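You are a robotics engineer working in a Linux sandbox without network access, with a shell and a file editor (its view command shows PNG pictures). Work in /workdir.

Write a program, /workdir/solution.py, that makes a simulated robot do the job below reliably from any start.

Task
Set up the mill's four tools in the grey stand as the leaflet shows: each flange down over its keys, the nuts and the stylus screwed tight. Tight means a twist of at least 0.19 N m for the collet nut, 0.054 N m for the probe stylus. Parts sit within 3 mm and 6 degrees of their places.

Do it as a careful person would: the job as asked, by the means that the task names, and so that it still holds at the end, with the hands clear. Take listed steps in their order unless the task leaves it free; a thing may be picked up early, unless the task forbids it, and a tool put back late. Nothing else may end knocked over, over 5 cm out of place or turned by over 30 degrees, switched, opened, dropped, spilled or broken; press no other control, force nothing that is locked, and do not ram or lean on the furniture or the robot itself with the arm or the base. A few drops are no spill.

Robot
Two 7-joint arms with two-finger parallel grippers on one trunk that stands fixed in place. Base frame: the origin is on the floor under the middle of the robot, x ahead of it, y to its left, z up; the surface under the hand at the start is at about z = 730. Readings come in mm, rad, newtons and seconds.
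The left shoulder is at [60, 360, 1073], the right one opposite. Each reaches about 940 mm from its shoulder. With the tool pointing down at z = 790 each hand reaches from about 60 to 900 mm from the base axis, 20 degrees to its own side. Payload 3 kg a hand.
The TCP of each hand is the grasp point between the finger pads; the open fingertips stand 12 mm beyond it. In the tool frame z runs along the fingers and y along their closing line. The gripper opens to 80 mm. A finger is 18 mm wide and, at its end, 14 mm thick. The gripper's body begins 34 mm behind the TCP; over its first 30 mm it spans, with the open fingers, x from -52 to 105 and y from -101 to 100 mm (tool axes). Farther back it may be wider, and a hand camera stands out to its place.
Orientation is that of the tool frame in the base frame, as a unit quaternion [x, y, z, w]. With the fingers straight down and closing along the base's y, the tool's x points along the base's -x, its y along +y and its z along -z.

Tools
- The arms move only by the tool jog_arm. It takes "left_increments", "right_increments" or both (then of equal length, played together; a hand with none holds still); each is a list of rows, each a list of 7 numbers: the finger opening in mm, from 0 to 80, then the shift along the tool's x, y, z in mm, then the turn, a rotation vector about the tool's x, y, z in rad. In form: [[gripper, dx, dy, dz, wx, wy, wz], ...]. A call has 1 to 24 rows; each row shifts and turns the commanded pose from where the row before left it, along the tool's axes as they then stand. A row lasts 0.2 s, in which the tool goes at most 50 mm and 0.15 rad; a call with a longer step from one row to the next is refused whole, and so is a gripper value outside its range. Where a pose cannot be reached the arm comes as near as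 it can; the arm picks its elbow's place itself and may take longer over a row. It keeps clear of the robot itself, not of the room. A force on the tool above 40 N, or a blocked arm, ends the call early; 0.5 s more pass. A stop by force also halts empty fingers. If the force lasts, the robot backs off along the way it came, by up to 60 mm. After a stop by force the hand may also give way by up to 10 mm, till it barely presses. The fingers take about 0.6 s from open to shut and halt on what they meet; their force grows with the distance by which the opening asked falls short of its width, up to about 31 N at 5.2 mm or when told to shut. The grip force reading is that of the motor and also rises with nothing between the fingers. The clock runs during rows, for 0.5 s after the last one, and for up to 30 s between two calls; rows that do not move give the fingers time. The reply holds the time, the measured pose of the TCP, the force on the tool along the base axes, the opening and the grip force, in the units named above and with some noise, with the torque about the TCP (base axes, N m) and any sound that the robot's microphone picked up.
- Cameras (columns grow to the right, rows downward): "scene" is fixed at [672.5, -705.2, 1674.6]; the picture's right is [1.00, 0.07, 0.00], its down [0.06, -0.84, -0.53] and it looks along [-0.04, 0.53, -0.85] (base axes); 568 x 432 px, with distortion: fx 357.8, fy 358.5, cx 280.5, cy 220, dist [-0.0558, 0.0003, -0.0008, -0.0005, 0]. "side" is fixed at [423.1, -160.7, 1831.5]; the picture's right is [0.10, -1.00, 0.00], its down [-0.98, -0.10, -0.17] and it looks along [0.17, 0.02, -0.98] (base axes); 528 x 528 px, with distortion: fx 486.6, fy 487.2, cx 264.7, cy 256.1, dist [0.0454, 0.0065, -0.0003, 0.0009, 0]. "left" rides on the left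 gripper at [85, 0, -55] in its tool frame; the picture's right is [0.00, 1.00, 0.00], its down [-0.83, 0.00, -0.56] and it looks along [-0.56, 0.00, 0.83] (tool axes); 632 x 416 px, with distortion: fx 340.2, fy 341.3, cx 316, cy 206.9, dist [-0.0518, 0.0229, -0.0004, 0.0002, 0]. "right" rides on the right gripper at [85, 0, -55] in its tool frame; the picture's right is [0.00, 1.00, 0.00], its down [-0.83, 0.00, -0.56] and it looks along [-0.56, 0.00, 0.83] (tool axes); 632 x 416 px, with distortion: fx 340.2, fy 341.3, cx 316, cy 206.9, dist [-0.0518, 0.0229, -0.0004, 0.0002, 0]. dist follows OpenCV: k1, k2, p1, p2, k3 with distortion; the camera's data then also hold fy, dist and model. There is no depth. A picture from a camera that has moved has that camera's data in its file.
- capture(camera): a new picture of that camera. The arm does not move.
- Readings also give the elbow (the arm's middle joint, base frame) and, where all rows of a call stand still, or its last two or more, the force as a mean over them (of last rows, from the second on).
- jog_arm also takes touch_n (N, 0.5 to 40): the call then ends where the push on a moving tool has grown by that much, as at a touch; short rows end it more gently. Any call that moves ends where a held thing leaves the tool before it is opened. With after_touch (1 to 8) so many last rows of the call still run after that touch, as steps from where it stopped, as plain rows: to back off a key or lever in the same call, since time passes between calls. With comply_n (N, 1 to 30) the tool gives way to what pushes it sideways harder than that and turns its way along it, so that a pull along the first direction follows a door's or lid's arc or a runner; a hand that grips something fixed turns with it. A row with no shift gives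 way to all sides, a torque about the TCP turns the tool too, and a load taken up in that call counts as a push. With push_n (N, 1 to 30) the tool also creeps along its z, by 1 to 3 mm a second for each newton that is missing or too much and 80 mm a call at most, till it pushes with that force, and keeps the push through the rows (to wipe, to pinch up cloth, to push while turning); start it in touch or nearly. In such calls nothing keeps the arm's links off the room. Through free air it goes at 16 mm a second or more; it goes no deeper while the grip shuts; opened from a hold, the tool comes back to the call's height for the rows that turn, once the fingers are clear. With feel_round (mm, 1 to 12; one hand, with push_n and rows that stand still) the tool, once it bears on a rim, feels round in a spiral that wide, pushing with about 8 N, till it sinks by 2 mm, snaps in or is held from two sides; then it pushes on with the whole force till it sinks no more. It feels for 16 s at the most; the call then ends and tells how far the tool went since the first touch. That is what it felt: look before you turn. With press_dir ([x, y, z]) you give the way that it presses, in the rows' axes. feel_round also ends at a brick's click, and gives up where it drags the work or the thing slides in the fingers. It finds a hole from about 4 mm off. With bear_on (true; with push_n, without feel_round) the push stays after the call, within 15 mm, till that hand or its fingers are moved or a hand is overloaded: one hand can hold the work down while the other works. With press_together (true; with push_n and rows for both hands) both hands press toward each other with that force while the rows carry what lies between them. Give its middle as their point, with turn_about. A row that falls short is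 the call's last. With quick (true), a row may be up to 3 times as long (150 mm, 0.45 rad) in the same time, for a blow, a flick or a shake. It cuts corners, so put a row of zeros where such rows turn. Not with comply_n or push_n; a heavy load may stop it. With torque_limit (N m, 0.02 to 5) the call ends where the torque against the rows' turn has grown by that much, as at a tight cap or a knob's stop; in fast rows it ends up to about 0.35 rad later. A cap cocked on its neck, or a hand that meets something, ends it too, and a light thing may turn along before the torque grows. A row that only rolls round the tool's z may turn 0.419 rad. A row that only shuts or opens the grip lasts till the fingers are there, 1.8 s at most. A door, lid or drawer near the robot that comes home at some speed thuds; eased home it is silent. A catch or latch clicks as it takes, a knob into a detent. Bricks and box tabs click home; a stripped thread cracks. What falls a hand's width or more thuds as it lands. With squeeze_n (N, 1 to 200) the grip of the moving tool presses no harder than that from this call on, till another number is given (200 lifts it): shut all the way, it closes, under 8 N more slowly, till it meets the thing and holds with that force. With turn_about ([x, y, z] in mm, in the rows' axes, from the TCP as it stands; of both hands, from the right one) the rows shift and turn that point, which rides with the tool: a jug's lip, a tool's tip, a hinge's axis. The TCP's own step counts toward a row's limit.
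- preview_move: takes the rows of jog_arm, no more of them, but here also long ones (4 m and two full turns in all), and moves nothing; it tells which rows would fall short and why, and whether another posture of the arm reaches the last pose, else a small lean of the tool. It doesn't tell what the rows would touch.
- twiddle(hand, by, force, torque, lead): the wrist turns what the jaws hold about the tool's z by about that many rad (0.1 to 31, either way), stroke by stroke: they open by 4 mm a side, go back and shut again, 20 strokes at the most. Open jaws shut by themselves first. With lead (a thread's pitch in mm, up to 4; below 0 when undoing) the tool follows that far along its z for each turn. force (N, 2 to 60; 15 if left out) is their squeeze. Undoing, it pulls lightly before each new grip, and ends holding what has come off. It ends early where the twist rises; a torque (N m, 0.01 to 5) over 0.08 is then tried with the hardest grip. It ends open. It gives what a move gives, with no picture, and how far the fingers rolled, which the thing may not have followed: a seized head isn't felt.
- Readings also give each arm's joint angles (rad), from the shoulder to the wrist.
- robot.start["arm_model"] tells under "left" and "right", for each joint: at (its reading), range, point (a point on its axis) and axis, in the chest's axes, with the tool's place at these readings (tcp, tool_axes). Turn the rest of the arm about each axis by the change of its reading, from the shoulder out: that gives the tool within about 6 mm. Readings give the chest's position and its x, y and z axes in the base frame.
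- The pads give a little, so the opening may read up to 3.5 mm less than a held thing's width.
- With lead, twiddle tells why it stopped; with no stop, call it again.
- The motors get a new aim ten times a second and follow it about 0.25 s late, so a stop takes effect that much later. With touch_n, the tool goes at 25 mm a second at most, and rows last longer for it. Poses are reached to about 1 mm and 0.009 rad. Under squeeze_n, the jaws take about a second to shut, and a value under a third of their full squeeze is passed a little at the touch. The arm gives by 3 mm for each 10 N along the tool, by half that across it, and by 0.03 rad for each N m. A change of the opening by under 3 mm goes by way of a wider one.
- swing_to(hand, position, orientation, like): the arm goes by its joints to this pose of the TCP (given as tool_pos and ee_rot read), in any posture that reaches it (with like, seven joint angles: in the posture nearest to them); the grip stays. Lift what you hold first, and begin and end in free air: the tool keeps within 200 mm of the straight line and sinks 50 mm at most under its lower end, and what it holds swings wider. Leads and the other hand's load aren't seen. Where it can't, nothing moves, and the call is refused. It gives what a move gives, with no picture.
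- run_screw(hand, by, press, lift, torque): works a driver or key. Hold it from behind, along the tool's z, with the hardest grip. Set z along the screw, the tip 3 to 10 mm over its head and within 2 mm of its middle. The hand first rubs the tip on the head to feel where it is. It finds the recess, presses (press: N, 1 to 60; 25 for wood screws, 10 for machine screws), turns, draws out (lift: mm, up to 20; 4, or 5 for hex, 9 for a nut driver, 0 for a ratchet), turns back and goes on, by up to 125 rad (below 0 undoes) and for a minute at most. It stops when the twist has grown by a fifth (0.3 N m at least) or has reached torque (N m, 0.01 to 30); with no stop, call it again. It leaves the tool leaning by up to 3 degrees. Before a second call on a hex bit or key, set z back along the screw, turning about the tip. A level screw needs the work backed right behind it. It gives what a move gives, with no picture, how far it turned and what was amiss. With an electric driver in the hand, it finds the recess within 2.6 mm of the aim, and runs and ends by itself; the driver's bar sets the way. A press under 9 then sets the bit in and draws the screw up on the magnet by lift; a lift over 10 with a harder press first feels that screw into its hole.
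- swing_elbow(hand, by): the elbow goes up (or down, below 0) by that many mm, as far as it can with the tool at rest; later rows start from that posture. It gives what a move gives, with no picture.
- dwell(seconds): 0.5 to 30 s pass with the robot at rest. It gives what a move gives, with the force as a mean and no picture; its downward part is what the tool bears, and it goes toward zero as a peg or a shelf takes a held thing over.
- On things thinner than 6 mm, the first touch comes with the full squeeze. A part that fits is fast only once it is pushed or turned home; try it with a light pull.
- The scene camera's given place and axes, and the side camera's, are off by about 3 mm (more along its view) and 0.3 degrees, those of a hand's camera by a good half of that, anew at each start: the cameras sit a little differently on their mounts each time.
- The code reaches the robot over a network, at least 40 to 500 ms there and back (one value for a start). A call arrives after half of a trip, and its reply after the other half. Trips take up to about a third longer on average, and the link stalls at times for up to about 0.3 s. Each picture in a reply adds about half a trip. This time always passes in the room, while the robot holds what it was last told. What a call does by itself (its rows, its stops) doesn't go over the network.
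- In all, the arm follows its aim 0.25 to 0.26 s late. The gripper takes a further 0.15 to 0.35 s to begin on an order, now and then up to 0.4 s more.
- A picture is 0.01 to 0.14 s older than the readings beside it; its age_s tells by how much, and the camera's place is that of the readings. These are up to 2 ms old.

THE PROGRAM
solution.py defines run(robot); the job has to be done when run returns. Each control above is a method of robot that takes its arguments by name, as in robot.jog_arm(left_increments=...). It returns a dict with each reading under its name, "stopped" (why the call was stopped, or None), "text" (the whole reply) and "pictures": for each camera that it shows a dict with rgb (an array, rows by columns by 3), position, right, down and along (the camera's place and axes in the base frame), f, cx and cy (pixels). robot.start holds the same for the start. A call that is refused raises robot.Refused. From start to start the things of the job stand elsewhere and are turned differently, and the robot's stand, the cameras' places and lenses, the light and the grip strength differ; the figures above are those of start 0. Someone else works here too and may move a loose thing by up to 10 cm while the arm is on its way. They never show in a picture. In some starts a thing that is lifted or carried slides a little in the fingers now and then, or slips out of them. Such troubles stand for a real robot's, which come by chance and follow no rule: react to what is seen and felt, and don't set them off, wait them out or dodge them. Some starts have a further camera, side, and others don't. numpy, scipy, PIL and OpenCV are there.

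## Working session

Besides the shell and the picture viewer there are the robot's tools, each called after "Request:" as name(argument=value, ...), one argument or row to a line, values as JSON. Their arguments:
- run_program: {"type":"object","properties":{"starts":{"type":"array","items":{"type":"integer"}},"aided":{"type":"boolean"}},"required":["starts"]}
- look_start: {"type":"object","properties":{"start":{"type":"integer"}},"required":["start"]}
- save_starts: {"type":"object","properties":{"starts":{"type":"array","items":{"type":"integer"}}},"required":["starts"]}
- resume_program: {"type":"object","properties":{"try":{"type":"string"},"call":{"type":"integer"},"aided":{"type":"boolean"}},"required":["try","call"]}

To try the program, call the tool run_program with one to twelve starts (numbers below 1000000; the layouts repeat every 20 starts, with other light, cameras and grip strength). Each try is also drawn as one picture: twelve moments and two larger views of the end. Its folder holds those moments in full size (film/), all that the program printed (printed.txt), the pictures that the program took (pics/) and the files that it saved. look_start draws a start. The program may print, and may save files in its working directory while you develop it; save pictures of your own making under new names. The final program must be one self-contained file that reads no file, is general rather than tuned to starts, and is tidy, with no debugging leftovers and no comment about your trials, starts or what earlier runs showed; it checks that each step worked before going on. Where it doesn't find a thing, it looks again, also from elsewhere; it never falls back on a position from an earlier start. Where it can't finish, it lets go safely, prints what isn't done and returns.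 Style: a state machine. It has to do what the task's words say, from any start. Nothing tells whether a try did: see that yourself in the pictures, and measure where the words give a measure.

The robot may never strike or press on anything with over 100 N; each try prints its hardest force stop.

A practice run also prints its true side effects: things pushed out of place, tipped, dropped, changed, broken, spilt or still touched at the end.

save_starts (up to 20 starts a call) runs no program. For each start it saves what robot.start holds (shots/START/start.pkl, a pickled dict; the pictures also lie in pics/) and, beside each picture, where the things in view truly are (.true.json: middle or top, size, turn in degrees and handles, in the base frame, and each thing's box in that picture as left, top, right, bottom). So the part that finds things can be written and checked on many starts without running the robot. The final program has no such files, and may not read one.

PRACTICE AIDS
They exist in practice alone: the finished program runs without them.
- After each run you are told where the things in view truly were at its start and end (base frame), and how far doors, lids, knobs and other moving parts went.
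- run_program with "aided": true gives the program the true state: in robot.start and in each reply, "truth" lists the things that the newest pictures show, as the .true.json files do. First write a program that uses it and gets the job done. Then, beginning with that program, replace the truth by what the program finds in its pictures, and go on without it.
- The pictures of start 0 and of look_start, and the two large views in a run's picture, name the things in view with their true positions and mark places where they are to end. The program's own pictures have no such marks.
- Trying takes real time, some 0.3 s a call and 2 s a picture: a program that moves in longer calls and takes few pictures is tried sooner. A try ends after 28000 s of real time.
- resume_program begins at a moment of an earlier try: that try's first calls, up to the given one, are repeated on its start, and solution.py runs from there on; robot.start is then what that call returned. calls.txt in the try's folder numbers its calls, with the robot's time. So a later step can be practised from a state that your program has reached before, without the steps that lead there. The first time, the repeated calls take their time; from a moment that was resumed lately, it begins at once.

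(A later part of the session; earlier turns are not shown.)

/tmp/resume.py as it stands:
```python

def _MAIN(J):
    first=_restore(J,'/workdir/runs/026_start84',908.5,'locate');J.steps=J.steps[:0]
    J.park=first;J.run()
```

```bash
cd /workdir && ls && ls src src_026 exp && wc -l src/* && cat build.py && cat res.sh
```

```text
brief.sh
build.py
cams.pkl
data.py
debug.py
ed.py
exp
geo.py
held.py
lab.py
mock.py
mont.py
pics
res.sh
runs
shots
show.sh
solution.py
src
src_016
src_020
src_022
src_024
src_025
src_026
start0
story.py
t_aud2.py
t_aud3.py
t_audit.py
t_b.py
t_c.py
t_cal.py
t_ch.py
t_ch2.py
t_col.py
t_cov.py
t_find.py
t_free.py
t_fx.py
t_hunt.py
t_miss.py
t_o.py
t_ov.py
t_p.py
t_p2.py
t_pr.py
t_pr2.py
t_prof.py
t_q.py
t_rect.py
t_res.py
t_room.py
t_s.py
t_sec.py
t_slip.py
t_stand.py
t_stand2.py
t_stand3.py
t_w.py
t_w2.py
v
exp:
a1.py
b2.py
b3.py
base.py
e1.py
e11.py
e2.py
e3.py
e4.py
e5.py
e6.py
e7.py
e8.py
e9.py
inject.py
m1.py
p1.py
under.py

src:
0_doc.txt
a_geometry.py
b_models.py
c_pictures.py
d_finding.py
e_world.py
f_arm.py
g_plans.py
h_job.py

src_026:
0_doc.txt
a_geometry.py
b_models.py
c_pictures.py
d_finding.py
e_world.py
f_arm.py
g_plans.py
h_job.py
     5 src/0_doc.txt
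    89 src/a_geometry.py
   248 src/b_models.py
   206 src/c_pictures.py
   185 src/d_finding.py
   352 src/e_world.py
   179 src/f_arm.py
   255 src/g_plans.py
   539 src/h_job.py
  2058 total
import glob,sys
s=open('/workdir/src/0_doc.txt').read()+''.join(open(f).read() for f in sorted(glob.glob('/workdir/src/[a-z]_*.py')))
for f in sys.argv[1:]: s+=open(f).read()
compile(s,'solution.py','exec');open('/workdir/solution.py','w').write(s);print(s.count('\n'),'lines')
#!/bin/bash
# res.sh run clock state [more_steps] [extra.py] : builds a solution that resumes there
cat > /tmp/resume.py <<EOT

def _MAIN(J):
    first=_restore(J,'/workdir/runs/$1',$2,'$3');J.steps=J.steps[:${4:-0}]
    J.park=first;J.run()
EOT
python build.py debug.py $5 /tmp/resume.py
grep "STATE $3" runs/$1/log.txt | grep "^ *$2 "
```

```bash
cd /workdir && cat src/0_doc.txt src/a_geometry.py src/b_*.py src/c_*.py
```

```text
"""Sets up the mill's four tools in the stand, in the leaflet's order.

The right hand does the work and its camera finds everything, by fitting the shapes of the fixtures and parts to
the edges in its pictures. Lengths are in mm and angles in degrees.
"""
import functools
import math
from collections import namedtuple
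from typing import NamedTuple

import cv2
import numpy as np
from scipy import ndimage
from scipy.spatial import ConvexHull
from scipy.spatial.transform import Rotation

UP = np.array([0.0, 0.0, 1.0])


# ---------------------------------------------------------------- geometry

def unit(vector):
    vector = np.asarray(vector, float)
    return vector / np.maximum(np.linalg.norm(vector, axis=-1, keepdims=True), 1e-9)


def heading(degrees):
    angle = np.radians(degrees)
    return np.stack([np.cos(angle), np.sin(angle), np.zeros_like(angle)], -1)


def bearing(vector):
    return math.degrees(math.atan2(vector[1], vector[0]))


def wrap(degrees, period=360.0):
    return (degrees + period / 2) % period - period / 2


def tilt(axis):
    return math.degrees(math.acos(np.clip(axis[2], -1, 1)))


def turned(rotvec):
    return cv2.Rodrigues(np.asarray(rotvec, float))[0]


def frame_along(axis, towards):
    """Rows x, y, z of the frame with z along the axis and x on the side of `towards`."""
    side = unit(np.cross(axis, np.asarray(towards) + [1e-4, 2e-4, 0.0]))
    return np.stack([np.cross(side, axis), side, np.broadcast_to(axis, side.shape)], -2)


def steps(low, high, spacing):
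    return np.linspace(low, high, max(2, math.ceil(abs(high - low) / spacing) + 1))


def grid(*ranges):
    return np.stack(np.meshgrid(*ranges, indexing="ij"), -1).reshape(-1, len(ranges))


def ramp(value, zero, one):
    return np.clip((value - zero) / (one - zero), 0.0, 1.0)


Frame = namedtuple("Frame", "place axes")


def to_base(frame, points):
    return frame.place + points @ frame.axes


def to_local(frame, points):
    return (points - frame.place) @ frame.axes.T


Edges = namedtuple("Edges", "points tangents weights")


def join_edges(pieces):
    return Edges(*(np.concatenate(column) for column in zip(*pieces)))


def line_edges(start, end, spacing, weight=1.0):
    start, end = np.asarray(start, float), np.asarray(end, float)
    count = max(1, round(np.linalg.norm(end - start) / spacing))
    share = (np.arange(count)[:, None] + 0.5) / count
    return Edges(start + share * (end - start), np.tile(unit(end - start), (count, 1)), np.full(count, weight))


def circle_edges(centre, radius, spacing):
    count = max(8, round(2 * math.pi * radius / spacing))
    angles = (np.arange(count) + 0.5) * 360.0 / count
    return Edges(centre + radius * heading(angles), heading(angles + 90), np.ones(count))


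# ---------------------------------------------------------------- the hand

SHOULDER, REACH = np.array([60.0, -360.0, 1073.0]), 795.0
PAD = np.array([0.0, 0.0, 3.0])
CAMERA_PLACE, CAMERA_AXIS = np.array([85.0, 0.0, -55.0]), np.array([-0.56, 0.0, 0.83])


def in_reach(points, spare=0.0):
    return np.linalg.norm((points - SHOULDER)[..., :2], axis=-1) < REACH - spare


class Pose(namedtuple("Pose", "place yaw pitch roll", defaults=[0.0])):
    """A pose of the hand. Pitch leans the fingertips away from the camera; roll tips the closing line."""

    @property
    def axes(self):
        """The tool's x, y and z as rows."""
        forward, side = heading(self.yaw), heading(self.yaw + 90)
        cos, sin = math.cos(math.radians(self.roll)), math.sin(math.radians(self.roll))
        up, closing = cos * UP - sin * side, cos * side + sin * UP
        cos, sin = math.cos(math.radians(self.pitch)), math.sin(math.radians(self.pitch))
        return np.array([-cos * forward - sin * up, closing, sin * forward - cos * up])

    def shifted(self, shift):
        return self._replace(place=self.place + shift)

    def raised(self, height):
        return self.shifted(height * UP)


# ---------------------------------------------------------------- the parts' shapes

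class Solid:
    """A turned shape: corners (radius, height, paint of the next face), from the foot up the outside.

    `clarity` is how well its edges show in a picture, compared with those of a plain shape.
    """

    def __init__(self, *profile, clarity=1.0):
        self.clarity = clarity
        self.corners = np.array([corner[:2] for corner in profile], float)
        self.paints = [corner[2] for corner in profile]
        self.radius, self.length = self.corners.max(0)
        self.spacing = math.sqrt(self.radius * self.length) / 14
        self.sides = np.roll(self.corners, -1, 0) - self.corners
        self.normals = unit(self.sides[:, ::-1] * [1, -1])
        section = np.zeros((int(4 * self.length) + 12, int(8 * self.radius) + 12), np.uint8)
        self.zero = np.array([section.shape[1] // 2, 6])
        for mirror in (-4, 4):
            cv2.fillPoly(section, [(self.corners * [mirror, 4] + self.zero).round().astype(np.int32)], 1)
        self.core = cv2.erode(section, np.ones((5, 5), np.uint8))
        self.looks = {}
        hull = np.r_[self.corners, self.corners * [-1, 1]]
        hull = hull[ConvexHull(hull).vertices]
        faces = np.roll(hull, -1, 0) - hull
        faces = faces[(faces[:, 1] > -1e-6) & (np.linalg.norm(faces, axis=1) > 0.2 * self.radius + 0.08 * self.length)]
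        self.rests = unit(faces)[:, 0]      # the upward part of its axis in each way that it can lie
        self.rest_shares = np.linalg.norm(faces, axis=1) / np.linalg.norm(faces, axis=1).sum()

    @functools.lru_cache(maxsize=None)
    def skin(self, spacing):
        """Points all over the surface."""
        rings = [corner + share * side for corner, side in zip(self.corners, self.sides)
                 for share in steps(0, 1, spacing / np.linalg.norm(side))[:-1]]
        return np.concatenate([circle_edges(height * UP, radius, spacing).points for radius, height in rings])

    def seen(self, points, eye):
        """Which points are not hidden by the solid itself."""
        way = points[:, None] + unit(eye - points)[:, None] * np.geomspace(1, 1.5 * self.length, 48)[:, None]
        column = np.minimum(4 * np.hypot(way[..., 0], way[..., 1]) + self.zero[0], self.core.shape[1] - 1)
        row = np.clip(4 * way[..., 2] + self.zero[1], 0, self.core.shape[0] - 1)
        return ~self.core[row.astype(int), column.astype(int)].any(1)

    def facing(self, face, points, eye):
        outward = unit(points * [1, 1, 0])
        return ((self.normals[face, 0] * outward + self.normals[face, 1] * UP) * unit(eye - points)).sum(1)

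    def outline(self, eye, floor=-1.0, spacing=None):
        """The edges seen from `eye`, given in the solid's frame, that lie above the height `floor`."""
        spacing, pieces = spacing or self.spacing, []
        away, side = math.hypot(*eye[:2]), bearing(eye)
        for k, (radius, height) in enumerate(self.corners):
            if radius > 0:
                rim = circle_edges(height * UP, radius, spacing)
                fronts = [self.facing(face, rim.points, eye) > 0 for face in (k - 1, k)]
                sharp = self.normals[k - 1] @ self.normals[k] < 0.8
                inner = 0.8 if self.paints[k - 1] != self.paints[k] else 0.3 * sharp
                weights = np.where(fronts[0] != fronts[1], 1.0, inner * fronts[0])
                pieces.append(rim._replace(weights=weights))
            outward, upward = self.normals[k]
            cosine = (radius - upward * (eye[2] - height) / outward) / max(away, 1e-6) if outward > 0.05 else 2
            if abs(cosine) < 1 and np.linalg.norm(self.sides[k]) > 0.7 * spacing:
                for sign in (-1, 1):
                    span = np.array([heading(side + sign * math.degrees(math.acos(cosine))), UP])
                    pieces.append(line_edges(self.corners[k] @ span, (self.corners[k] + self.sides[k]) @ span, spacing))
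        edges = join_edges(pieces)
        weights = edges.weights * np.linalg.norm(np.cross(edges.tangents, unit(eye - edges.points)), axis=1)
        keep = (weights > 0.05) & (edges.points[:, 2] > floor)
        keep[keep] = self.seen(edges.points[keep], eye)
        return Edges(edges.points[keep], edges.tangents[keep], weights[keep])

    def patches(self, eye, floor):
        """Points on the faces seen from `eye`, by paint, with the area that each stands for."""
        found = {}
        for k, paint in enumerate(self.paints):
            count = math.ceil(np.linalg.norm(self.sides[k]) / (2 * self.spacing))
            for share in (np.arange(count) + 0.5) / count if paint else ():
                radius, height = self.corners[k] + share * self.sides[k]
                points = circle_edges(height * UP, radius, 2 * self.spacing).points
                area = self.facing(k, points, eye) * radius * np.linalg.norm(self.sides[k]) / count / len(points)
                keep = (area > 0) & (height > floor) & self.seen(points, eye)
                found.setdefault(paint, []).append(np.c_[points[keep], area[keep]])
        return {paint: np.concatenate(rows) for paint, rows in found.items() if sum(map(len, rows))}

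    def look(self, slant, floor):
        """A thinned outline and paint samples, for an eye `slant` degrees off the axis on the x side."""
        if (slant, floor) not in self.looks:
            eye = self.length / 2 * UP + 250 * np.array([math.sin(math.radians(slant)), 0, math.cos(math.radians(slant))])
            edges = self.outline(eye, floor)
            chosen = thinned(edges.weights, 64)
            patches = {paint: (rows[thinned(rows[:, 3], 16), :3], rows[:, 3].sum() ** 0.3)
                       for paint, rows in self.patches(eye, floor).items()}
            self.looks[slant, floor] = edges.points[chosen], edges.tangents[chosen], patches
        return self.looks[slant, floor]


def thinned(weights, count):
    total = np.cumsum(weights)
    return np.searchsorted(total, (np.arange(count) + 0.5) / count * total[-1]) if len(total) else []


def holder_shape(*nose):
    shank = ((0, 0), (8, 0), (9.3, 1.5), (9.3, 6.5), (6.7, 8), (6.7, 22), (12.4, 22.3), (22.2, 89))
    flange = ((31.3, 89), (31.3, 96), (27, 99), (27, 102), (31.3, 104.6), (31.3, 112.6))
    return Solid(*((*corner, "steel") for corner in shank + flange), *nose, clarity=0.8)


def collet_shape(paint, bore):
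    return Solid((bore, 0, "steel"), (9.2, 0, "steel"), (12.2, 21.4, paint), (12.3, 30.3, paint), (10.5, 30.5, paint),
                 (10.3, 34.5, paint), (bore + 0.4, 34.5, None))


def cutter_shape(paint, radius, length, point):
    return Solid((0, 0, paint), (radius, 0, paint), (radius, 0.5 * length, paint),
                 (radius - 0.4, length - point, paint), (0, length, None), clarity=0.85 if paint == "steel" else 1.0)


FLANGE_MIDDLE, FLANGE_WIDTH = 100.8, 23.6
CHUCK = holder_shape((18.7, 112.7, "black"), (18.7, 122, "black"), (15.6, 125, "black"), (16, 135, "steel"),
                     (15.8, 144.5, "black"), (15.2, 146.3, "black"), (13, 146.4, "black"), (13, 125, "black"),
                     (0, 125, None))
PROBE = holder_shape((21.6, 112.7, "black"), (21.6, 145, "red"), (21.6, 151, "red"), (15, 156, "red"), (9, 156, "steel"),
                     (8.8, 165.5, "steel"), (3.6, 165.5, None), (3.5, 158, None), (0, 158, None))
NUT = Solid((16, 0.2, "black"), (21, 0.3, "black"), (20.8, 21, "black"), (18, 24.5, "black"), (11.4, 24.5, "black"),
            (11, 20, "black"), (16, 20, "black"))
STYLUS = Solid((0, 0, "steel"), (3, 0, "steel"), (3, 7, "steel"), (7, 7, "steel"), (6.9, 21.5, "steel"),
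               (2, 23, "steel"), (2, 43.4, "red"), (2.9, 45.7, "red"), (1.7, 48, "red"), (0, 48.7, None), clarity=0.85)


# ---------------------------------------------------------------- the fixtures

class Fixture:
    """A flat-topped thing bolted to the bench. Its frame lies in the middle of its top, x along its length.

    `marks` help to know it: each is a paint and the points, all at one height, that show it.
    """

    def __init__(self, paint, half_length, half_width, height, *marks):
        self.paint, self.half, self.height, self.marks = paint, np.array([half_length, half_width]), height, marks
        self.frame = None

    def corners(self, extra=(0, 0)):
        return to_base(self.frame, np.c_[(self.half + extra) * [[1, 1], [1, -1], [-1, -1], [-1, 1]], np.zeros(4)])

    def covers(self, points):
        return (np.abs(to_local(self.frame, points)[..., :2]) < self.half).all(-1)

    def outline(self, view, frame):
        eye, pieces = to_local(frame, view.eye), []
        for k in (0, 1):
            for sign in (-1, 1):
                middle, along = sign * (self.half[k] - 0.2) * np.eye(3)[k], (self.half[1 - k] - 10) * np.eye(3)[1 - k]
                pieces.append(line_edges(middle - along - UP, middle + along - UP, 6,
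                                         float(sign * eye[k] < self.half[k] - 18)))
        return join_edges(pieces)


class Rack(Fixture):
    FLANGES = np.concatenate([circle_edges(middle, 25, 8).points for middle in grid((-41, 41), (-41, 41), [23])])

    def __init__(self):
        super().__init__("gold", 84, 80, 94, ("steel", self.FLANGES))


class Stand(Fixture):
    POCKETS = np.array([-123.0, -41.0, 41.0, 123.0])[:, None] * [1, 0, 0]
    KEYS = np.concatenate([POCKETS + [-28.5, 0, 7], POCKETS + [28.5, 0, 7]])
    LABELS = ("red", "green", "blue")

    def __init__(self):
        super().__init__("slate", 172, 48, 94, ("gold", self.KEYS))

    def pocket(self, number):
        return to_base(self.frame, self.POCKETS[number])

    def shelters(self, points):
        """Which points lie under the front half of the plate, between the legs and clear of the holders' shanks."""
        along, behind, rise = to_local(self.frame, points).T
        shank = np.hypot(wrap(along - 41, 82), behind) < 26 + 0.15 * rise
        return (abs(along) < 155) & (behind > -75) & (behind < 0) & (rise < -28) & ~shank

    def hides(self, points, eye):
        """Which points are out of the eye's sight behind the plate."""
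        share = (self.frame.place[2] - 10 - points[..., 2:]) / (eye[2] - points[..., 2:])
        return (share[..., 0] > 0) & self.covers(points + share * (eye - points))

    def way_out(self, hand, points):
        """The shift that draws these tool-frame points out from under the plate, on the hand's side."""
        _, side, height = to_local(self.frame, hand.place)
        along, across, rise = to_local(self.frame, to_base(hand, points)).T
        depths = (self.half[1] - np.sign(side) * across)[(abs(along) < self.half[0]) & (rise < 0)]
        if height > 0 or depths.max(initial=0.0) < 0.5:
            return np.zeros(3)
        return np.sign(side) * (depths.max() + 15) * self.frame.axes[1]

    def outline(self, view, frame):
        eye, pieces = to_local(frame, view.eye), [super().outline(view, frame)]
        for pocket in self.POCKETS[1:3]:
            rim = circle_edges(pocket - UP, 22.7, 4)
            outward = unit(rim.points - pocket)
            pieces.append(rim._replace(weights=1.0 * (outward @ unit(eye - pocket) > 0.15) * (abs(outward[:, 1]) > 0.55)))
        for key in self.KEYS:
            for k, half in enumerate((4.5, 6.0)):
                for sign in (-1, 1):
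                    middle, along = key + sign * half * np.eye(3)[k], 3.5 * np.eye(3)[1 - k]
                    pieces.append(line_edges(middle - along, middle + along, 3.5, float(sign * (eye - key)[k] < 0)))
        return join_edges(pieces)

    def face(self, views):
        """Turns the frame so that the pockets count as their coloured labels do, with y pointing to the back."""
        def labels_shown(frame):
            return max(np.mean([view.paint(paint, to_base(frame, pocket + patch))
                                for paint, pocket in zip(self.LABELS, self.POCKETS)]) for view in views)

        patch = grid(steps(-10, 10, 4), [-49.0], steps(-18, -6, 4))
        self.frame = max(self.frame, Frame(self.frame.place, self.frame.axes * [[-1], [-1], [1]]), key=labels_shown)


# ---------------------------------------------------------------- pictures

PAINTS = ("red", "green", "blue", "gold", "black", "steel", "slate", "white")


class Camera:
    """What is learnt about the hand camera: its white point and the errors of its stated place."""

    def __init__(self):
        self.white = np.full(3, 220.0)
        self.offset = np.zeros(3)
        self.mount = np.zeros(6)

    def align(self, views):
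        """Ties the camera's stated places to the readings of the hand, which is what the arm is steered by."""
        self.offset = np.mean([to_base(view.hand, CAMERA_PLACE) - view.place for view in views], 0)

    def balance(self, views):
        pixels = np.concatenate([view.rgb[::2, ::2].reshape(-1, 3) for view in views])
        pale = pixels.min(1)
        self.white = pixels[pale >= np.percentile(pale, 97)].mean(0)
        for view in views:
            view.cache.clear()


class View:
    """One picture, with the maps that shapes are matched against."""

    def __init__(self, picture, camera, hand, opening):
        self.camera, self.hand, self.rgb, self.cache = camera, hand, picture["rgb"], {}
        self.place = np.array(picture["position"], float)
        self.axes = np.array([picture["right"], picture["down"], picture["along"]], float)
        self.focal = np.array([picture["f"], picture.get("fy", picture["f"])])
        self.middle = np.array([picture["cx"], picture["cy"]])
        self.distortion = np.array(picture.get("dist", np.zeros(5)), float)
        self.clear = np.zeros(self.rgb.shape[:2], np.uint8)
        self.clear[3:-3, 3:-3] = 1
        self.heeded = np.ones(self.clear.shape, np.float32)
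        for side in (-1, 1):
            for thickness, depths in ((14.5, (-7, 12.5)), (28, (-36, -7))):
                box = grid((-10, 10), side * (opening / 2 + np.array([-1, thickness])), depths)
                corners = self.project(to_base(hand, box), distort=False)
                cv2.fillConvexPoly(self.clear, cv2.convexHull(corners.round().astype(np.int32)), 0)

    def pose(self, mount=None):
        mount = self.camera.mount if mount is None else mount
        return self.place + self.camera.offset + mount[:3] @ self.axes, turned(mount[3:]) @ self.axes

    @property
    def eye(self):
        return self.pose()[0]

    def project(self, points, mount=None, distort=True):
        eye, axes = self.pose(mount)
        seen = (points - eye) @ axes.T
        flat = np.clip(seen[..., :2] / np.maximum(seen[..., 2:], 1.0), -3, 3)
        if distort:
            k1, k2, p1, p2, k3 = self.distortion
            x, y = flat[..., 0], flat[..., 1]
            rr = np.minimum(x * x + y * y, 1.6)
            scale = 1 + rr * (k1 + rr * (k2 + rr * k3))
            flat = np.stack([x * scale + 2 * p1 * x * y + p2 * (rr + 2 * x * x),
                             y * scale + 2 * p2 * x * y + p1 * (rr + 2 * y * y)], -1)
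        return flat * self.focal + self.middle

    def ground(self, pixels, height):
        """Where the rays through these pixels cross the given height."""
        eye, axes = self.pose()
        flat = ((pixels - self.middle) / self.focal).reshape(-1, 1, 2)
        flat = cv2.undistortPoints(flat, np.eye(3), self.distortion).reshape(-1, 2)
        rays = np.c_[flat, np.ones(len(flat))] @ axes
        return eye + rays * ((height - eye[2]) / np.minimum(rays[:, 2], -0.05))[:, None]

    def read(self, image, pixels):
        """The image's values at the nearest pixels; its border stands for what lies outside."""
        rows, columns = image.shape[:2]
        index = np.rint(pixels).astype(int)
        return image[np.clip(index[..., 1], 0, rows - 1), np.clip(index[..., 0], 0, columns - 1)]

    def paint(self, name, points):
        pixels = self.project(points)
        return self.read(self.paints[..., PAINTS.index(name)], pixels) * self.read(self.clear, pixels)

    def discount(self, points, share):
        """Heeds the edges within the outline of these points only by that share."""
        hull, inside = cv2.convexHull(self.project(points).round().astype(np.int32)), np.zeros_like(self.clear)
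        cv2.fillConvexPoly(inside, hull, 1)
        self.heeded[cv2.dilate(inside, None, iterations=2) > 0] *= share
        self.cache.clear()

    def ignore(self, points):
        """Does not heed the edges that run through these points."""
        line = np.zeros_like(self.clear)
        columns, rows = np.clip(np.rint(self.project(points)), 0, np.array(line.shape[::-1]) - 1).astype(int).T
        line[rows, columns] = 1
        self.heeded[cv2.dilate(line, None, iterations=3) > 0] = 0
        self.cache.clear()

    def cached(self, key, make):
        if key not in self.cache:
            self.cache[key] = make()
        return self.cache[key]

    @property
    def colours(self):
        return self.cached("colours", lambda: cv2.GaussianBlur(
            (self.rgb / self.camera.white).astype(np.float32), (0, 0), 0.7))

    @property
    def paints(self):
        """How well each pixel fits each paint, from 0 to 1."""
        def make():
            r, g, b = np.moveaxis(self.colours, -1, 0)
            value = self.colours.max(-1)
            scale = value + 0.04
            strength = (value - self.colours.min(-1)) / scale
            return np.stack([
                ramp((r - np.maximum(g, b)) / scale, 0.2, 0.38) * ramp((g - b) / scale, 0.22, 0.12),
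                ramp((g - np.maximum(r, b)) / scale, 0.08, 0.25),
                ramp((b - r) / scale, 0.2, 0.36) * ramp((b - g) / scale, 0.08, 0.18),
                ramp((g - b) / scale, 0.29, 0.42) * ramp((r - g) / scale, -0.1, 0.0),
                ramp(value, 0.38, 0.22) * ramp(strength, 0.45, 0.25),
                ramp(value, 0.2, 0.35) * ramp(strength, 0.4, 0.15),
                ramp((b - r) / scale, -0.03, 0.05) * ramp(value, 0.75, 0.6) * ramp(value, 0.12, 0.2),
                ramp(value, 0.33, 0.45) * ramp(strength, 0.26, 0.17) * ramp((b - r) / scale, 0.08, 0.03),
            ], -1)
        return self.cached("paints", make)

    def grain(self, blur):
        """Direction of the heeded edges as (cos, sin) of twice their normal's angle, faded where they are faint."""
        def make():
            tone = cv2.GaussianBlur(np.sqrt(self.colours), (0, 0), blur)
            gx, gy = (cv2.Sobel(tone, cv2.CV_32F, *order, scale=0.125) for order in ((1, 0), (0, 1)))
            xx, yy, xy = (gx * gx).sum(-1), (gy * gy).sum(-1), (gx * gy).sum(-1)
            heeded = cv2.dilate(self.heeded, np.ones((3, 3), np.uint8), iterations=round(blur))
            return np.stack([xx - yy, 2 * xy], -1) * (heeded / (xx + yy + (0.03 / (blur + 0.5)) ** 2))[..., None]
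        return self.cached(blur, make)

    def normals(self, points, tangents, mount=None):
        pixels = self.project(points, mount)
        along = unit(self.project(points + 0.2 * tangents, mount) - pixels)
        return pixels, np.stack([-along[..., 1], along[..., 0]], -1)

    def nearest_edges(self, pixels, normals, reach):
        """For each pixel: the offset along its normal to the likeliest edge, and how distinct that is."""
        offsets = np.arange(-reach - 1.0, reach + 1.01, 0.25)
        where = (pixels[:, None] + offsets[:, None] * normals[:, None]).astype(np.float32)
        profile = cv2.remap(self.colours, where[..., 0], where[..., 1], cv2.INTER_CUBIC)
        slope = np.linalg.norm(profile[:, 4:] - profile[:, :-4], axis=-1) / np.sqrt(
            np.maximum(profile.mean((1, 2)), 0.1))[:, None]
        offsets = offsets[2:-2]
        before, peak, after = slope[:, :-2], slope[:, 1:-1], slope[:, 2:]
        merit = peak * ((peak >= before) & (peak > after)) * np.exp(-0.5 * (offsets[1:-1] / (0.7 * reach)) ** 2)
        best = (np.arange(len(pixels)), merit.argmax(1))
        bend = np.maximum(2 * peak[best] - before[best] - after[best], 1e-6)
        offset = offsets[1:-1][best[1]] + 0.25 * np.clip(0.5 * (after[best] - before[best]) / bend, -1, 1)
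        return offset, ramp(peak[best], 0.015, 0.08) * (merit[best] > 0)


Fit = namedtuple("Fit", "frame mount support")


def fit_edges(outline, frame, views, slack, mount_slack=0.0, reaches=(4, 2.5, 2, 1.5, 1.5)):
    """Moves a rigid model until its edges lie on those of the pictures.

    outline(view, frame) gives the visible edges in the model's own frame. slack is how far each of the three
    shifts and three turns (in that frame) may be off, 0 for not at all; mount_slack likewise for the camera.
    """
    slack = np.r_[slack, np.broadcast_to(mount_slack, 6)]
    free = np.flatnonzero(slack)
    mount = views[0].camera.mount

    def placed(state):
        return Fit(Frame(to_base(frame, state[:3]), turned(state[3:6]).T @ frame.axes), mount + state[6:], 0.0)

    def misses(state, matches):
        now = placed(state)
        return np.concatenate([((view.project(to_base(now.frame, points), now.mount) - goals) * normals).sum(1)
                               for view, points, goals, normals, _, _ in matches])

    state, support = np.zeros(12), 0.0
    for reach in reaches:
        now, matches = placed(state), []
        for view in views:
            edges = outline(view, now.frame)
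            pixels, normals = view.normals(to_base(now.frame, edges.points), edges.tangents @ now.frame.axes, now.mount)
            use = (view.read(view.clear, pixels) > 0) & (edges.weights > 0)
            if use.any():
                offset, distinct = view.nearest_edges(pixels[use], normals[use], reach)
                matches.append((view, edges.points[use], pixels[use] + offset[:, None] * normals[use], normals[use],
                                distinct, edges.weights[use]))
        if not matches:
            break
        distinct, weights = (np.concatenate([match[k] for match in matches]) for k in (4, 5))
        miss = misses(state, matches)
        slopes = np.stack([(misses(state + 1e-4 * np.eye(12)[k], matches) - miss) / 1e-4 for k in free], 1)
        for _ in range(6):
            trust = distinct * weights / (1 + (miss / (0.3 * reach)) ** 2)
            step = -np.linalg.solve(slopes.T @ (slopes * trust[:, None]) + np.diag(slack[free] ** -2.0),
                                    slopes.T @ (trust * miss) + state[free] / slack[free] ** 2)
            state[free] += step
            miss = miss + slopes @ step
        support = float(np.average(ramp(distinct, 0, 0.4) * ramp(np.abs(miss), 1.3, 0.7), weights=weights))
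    return placed(state)._replace(support=support)
```

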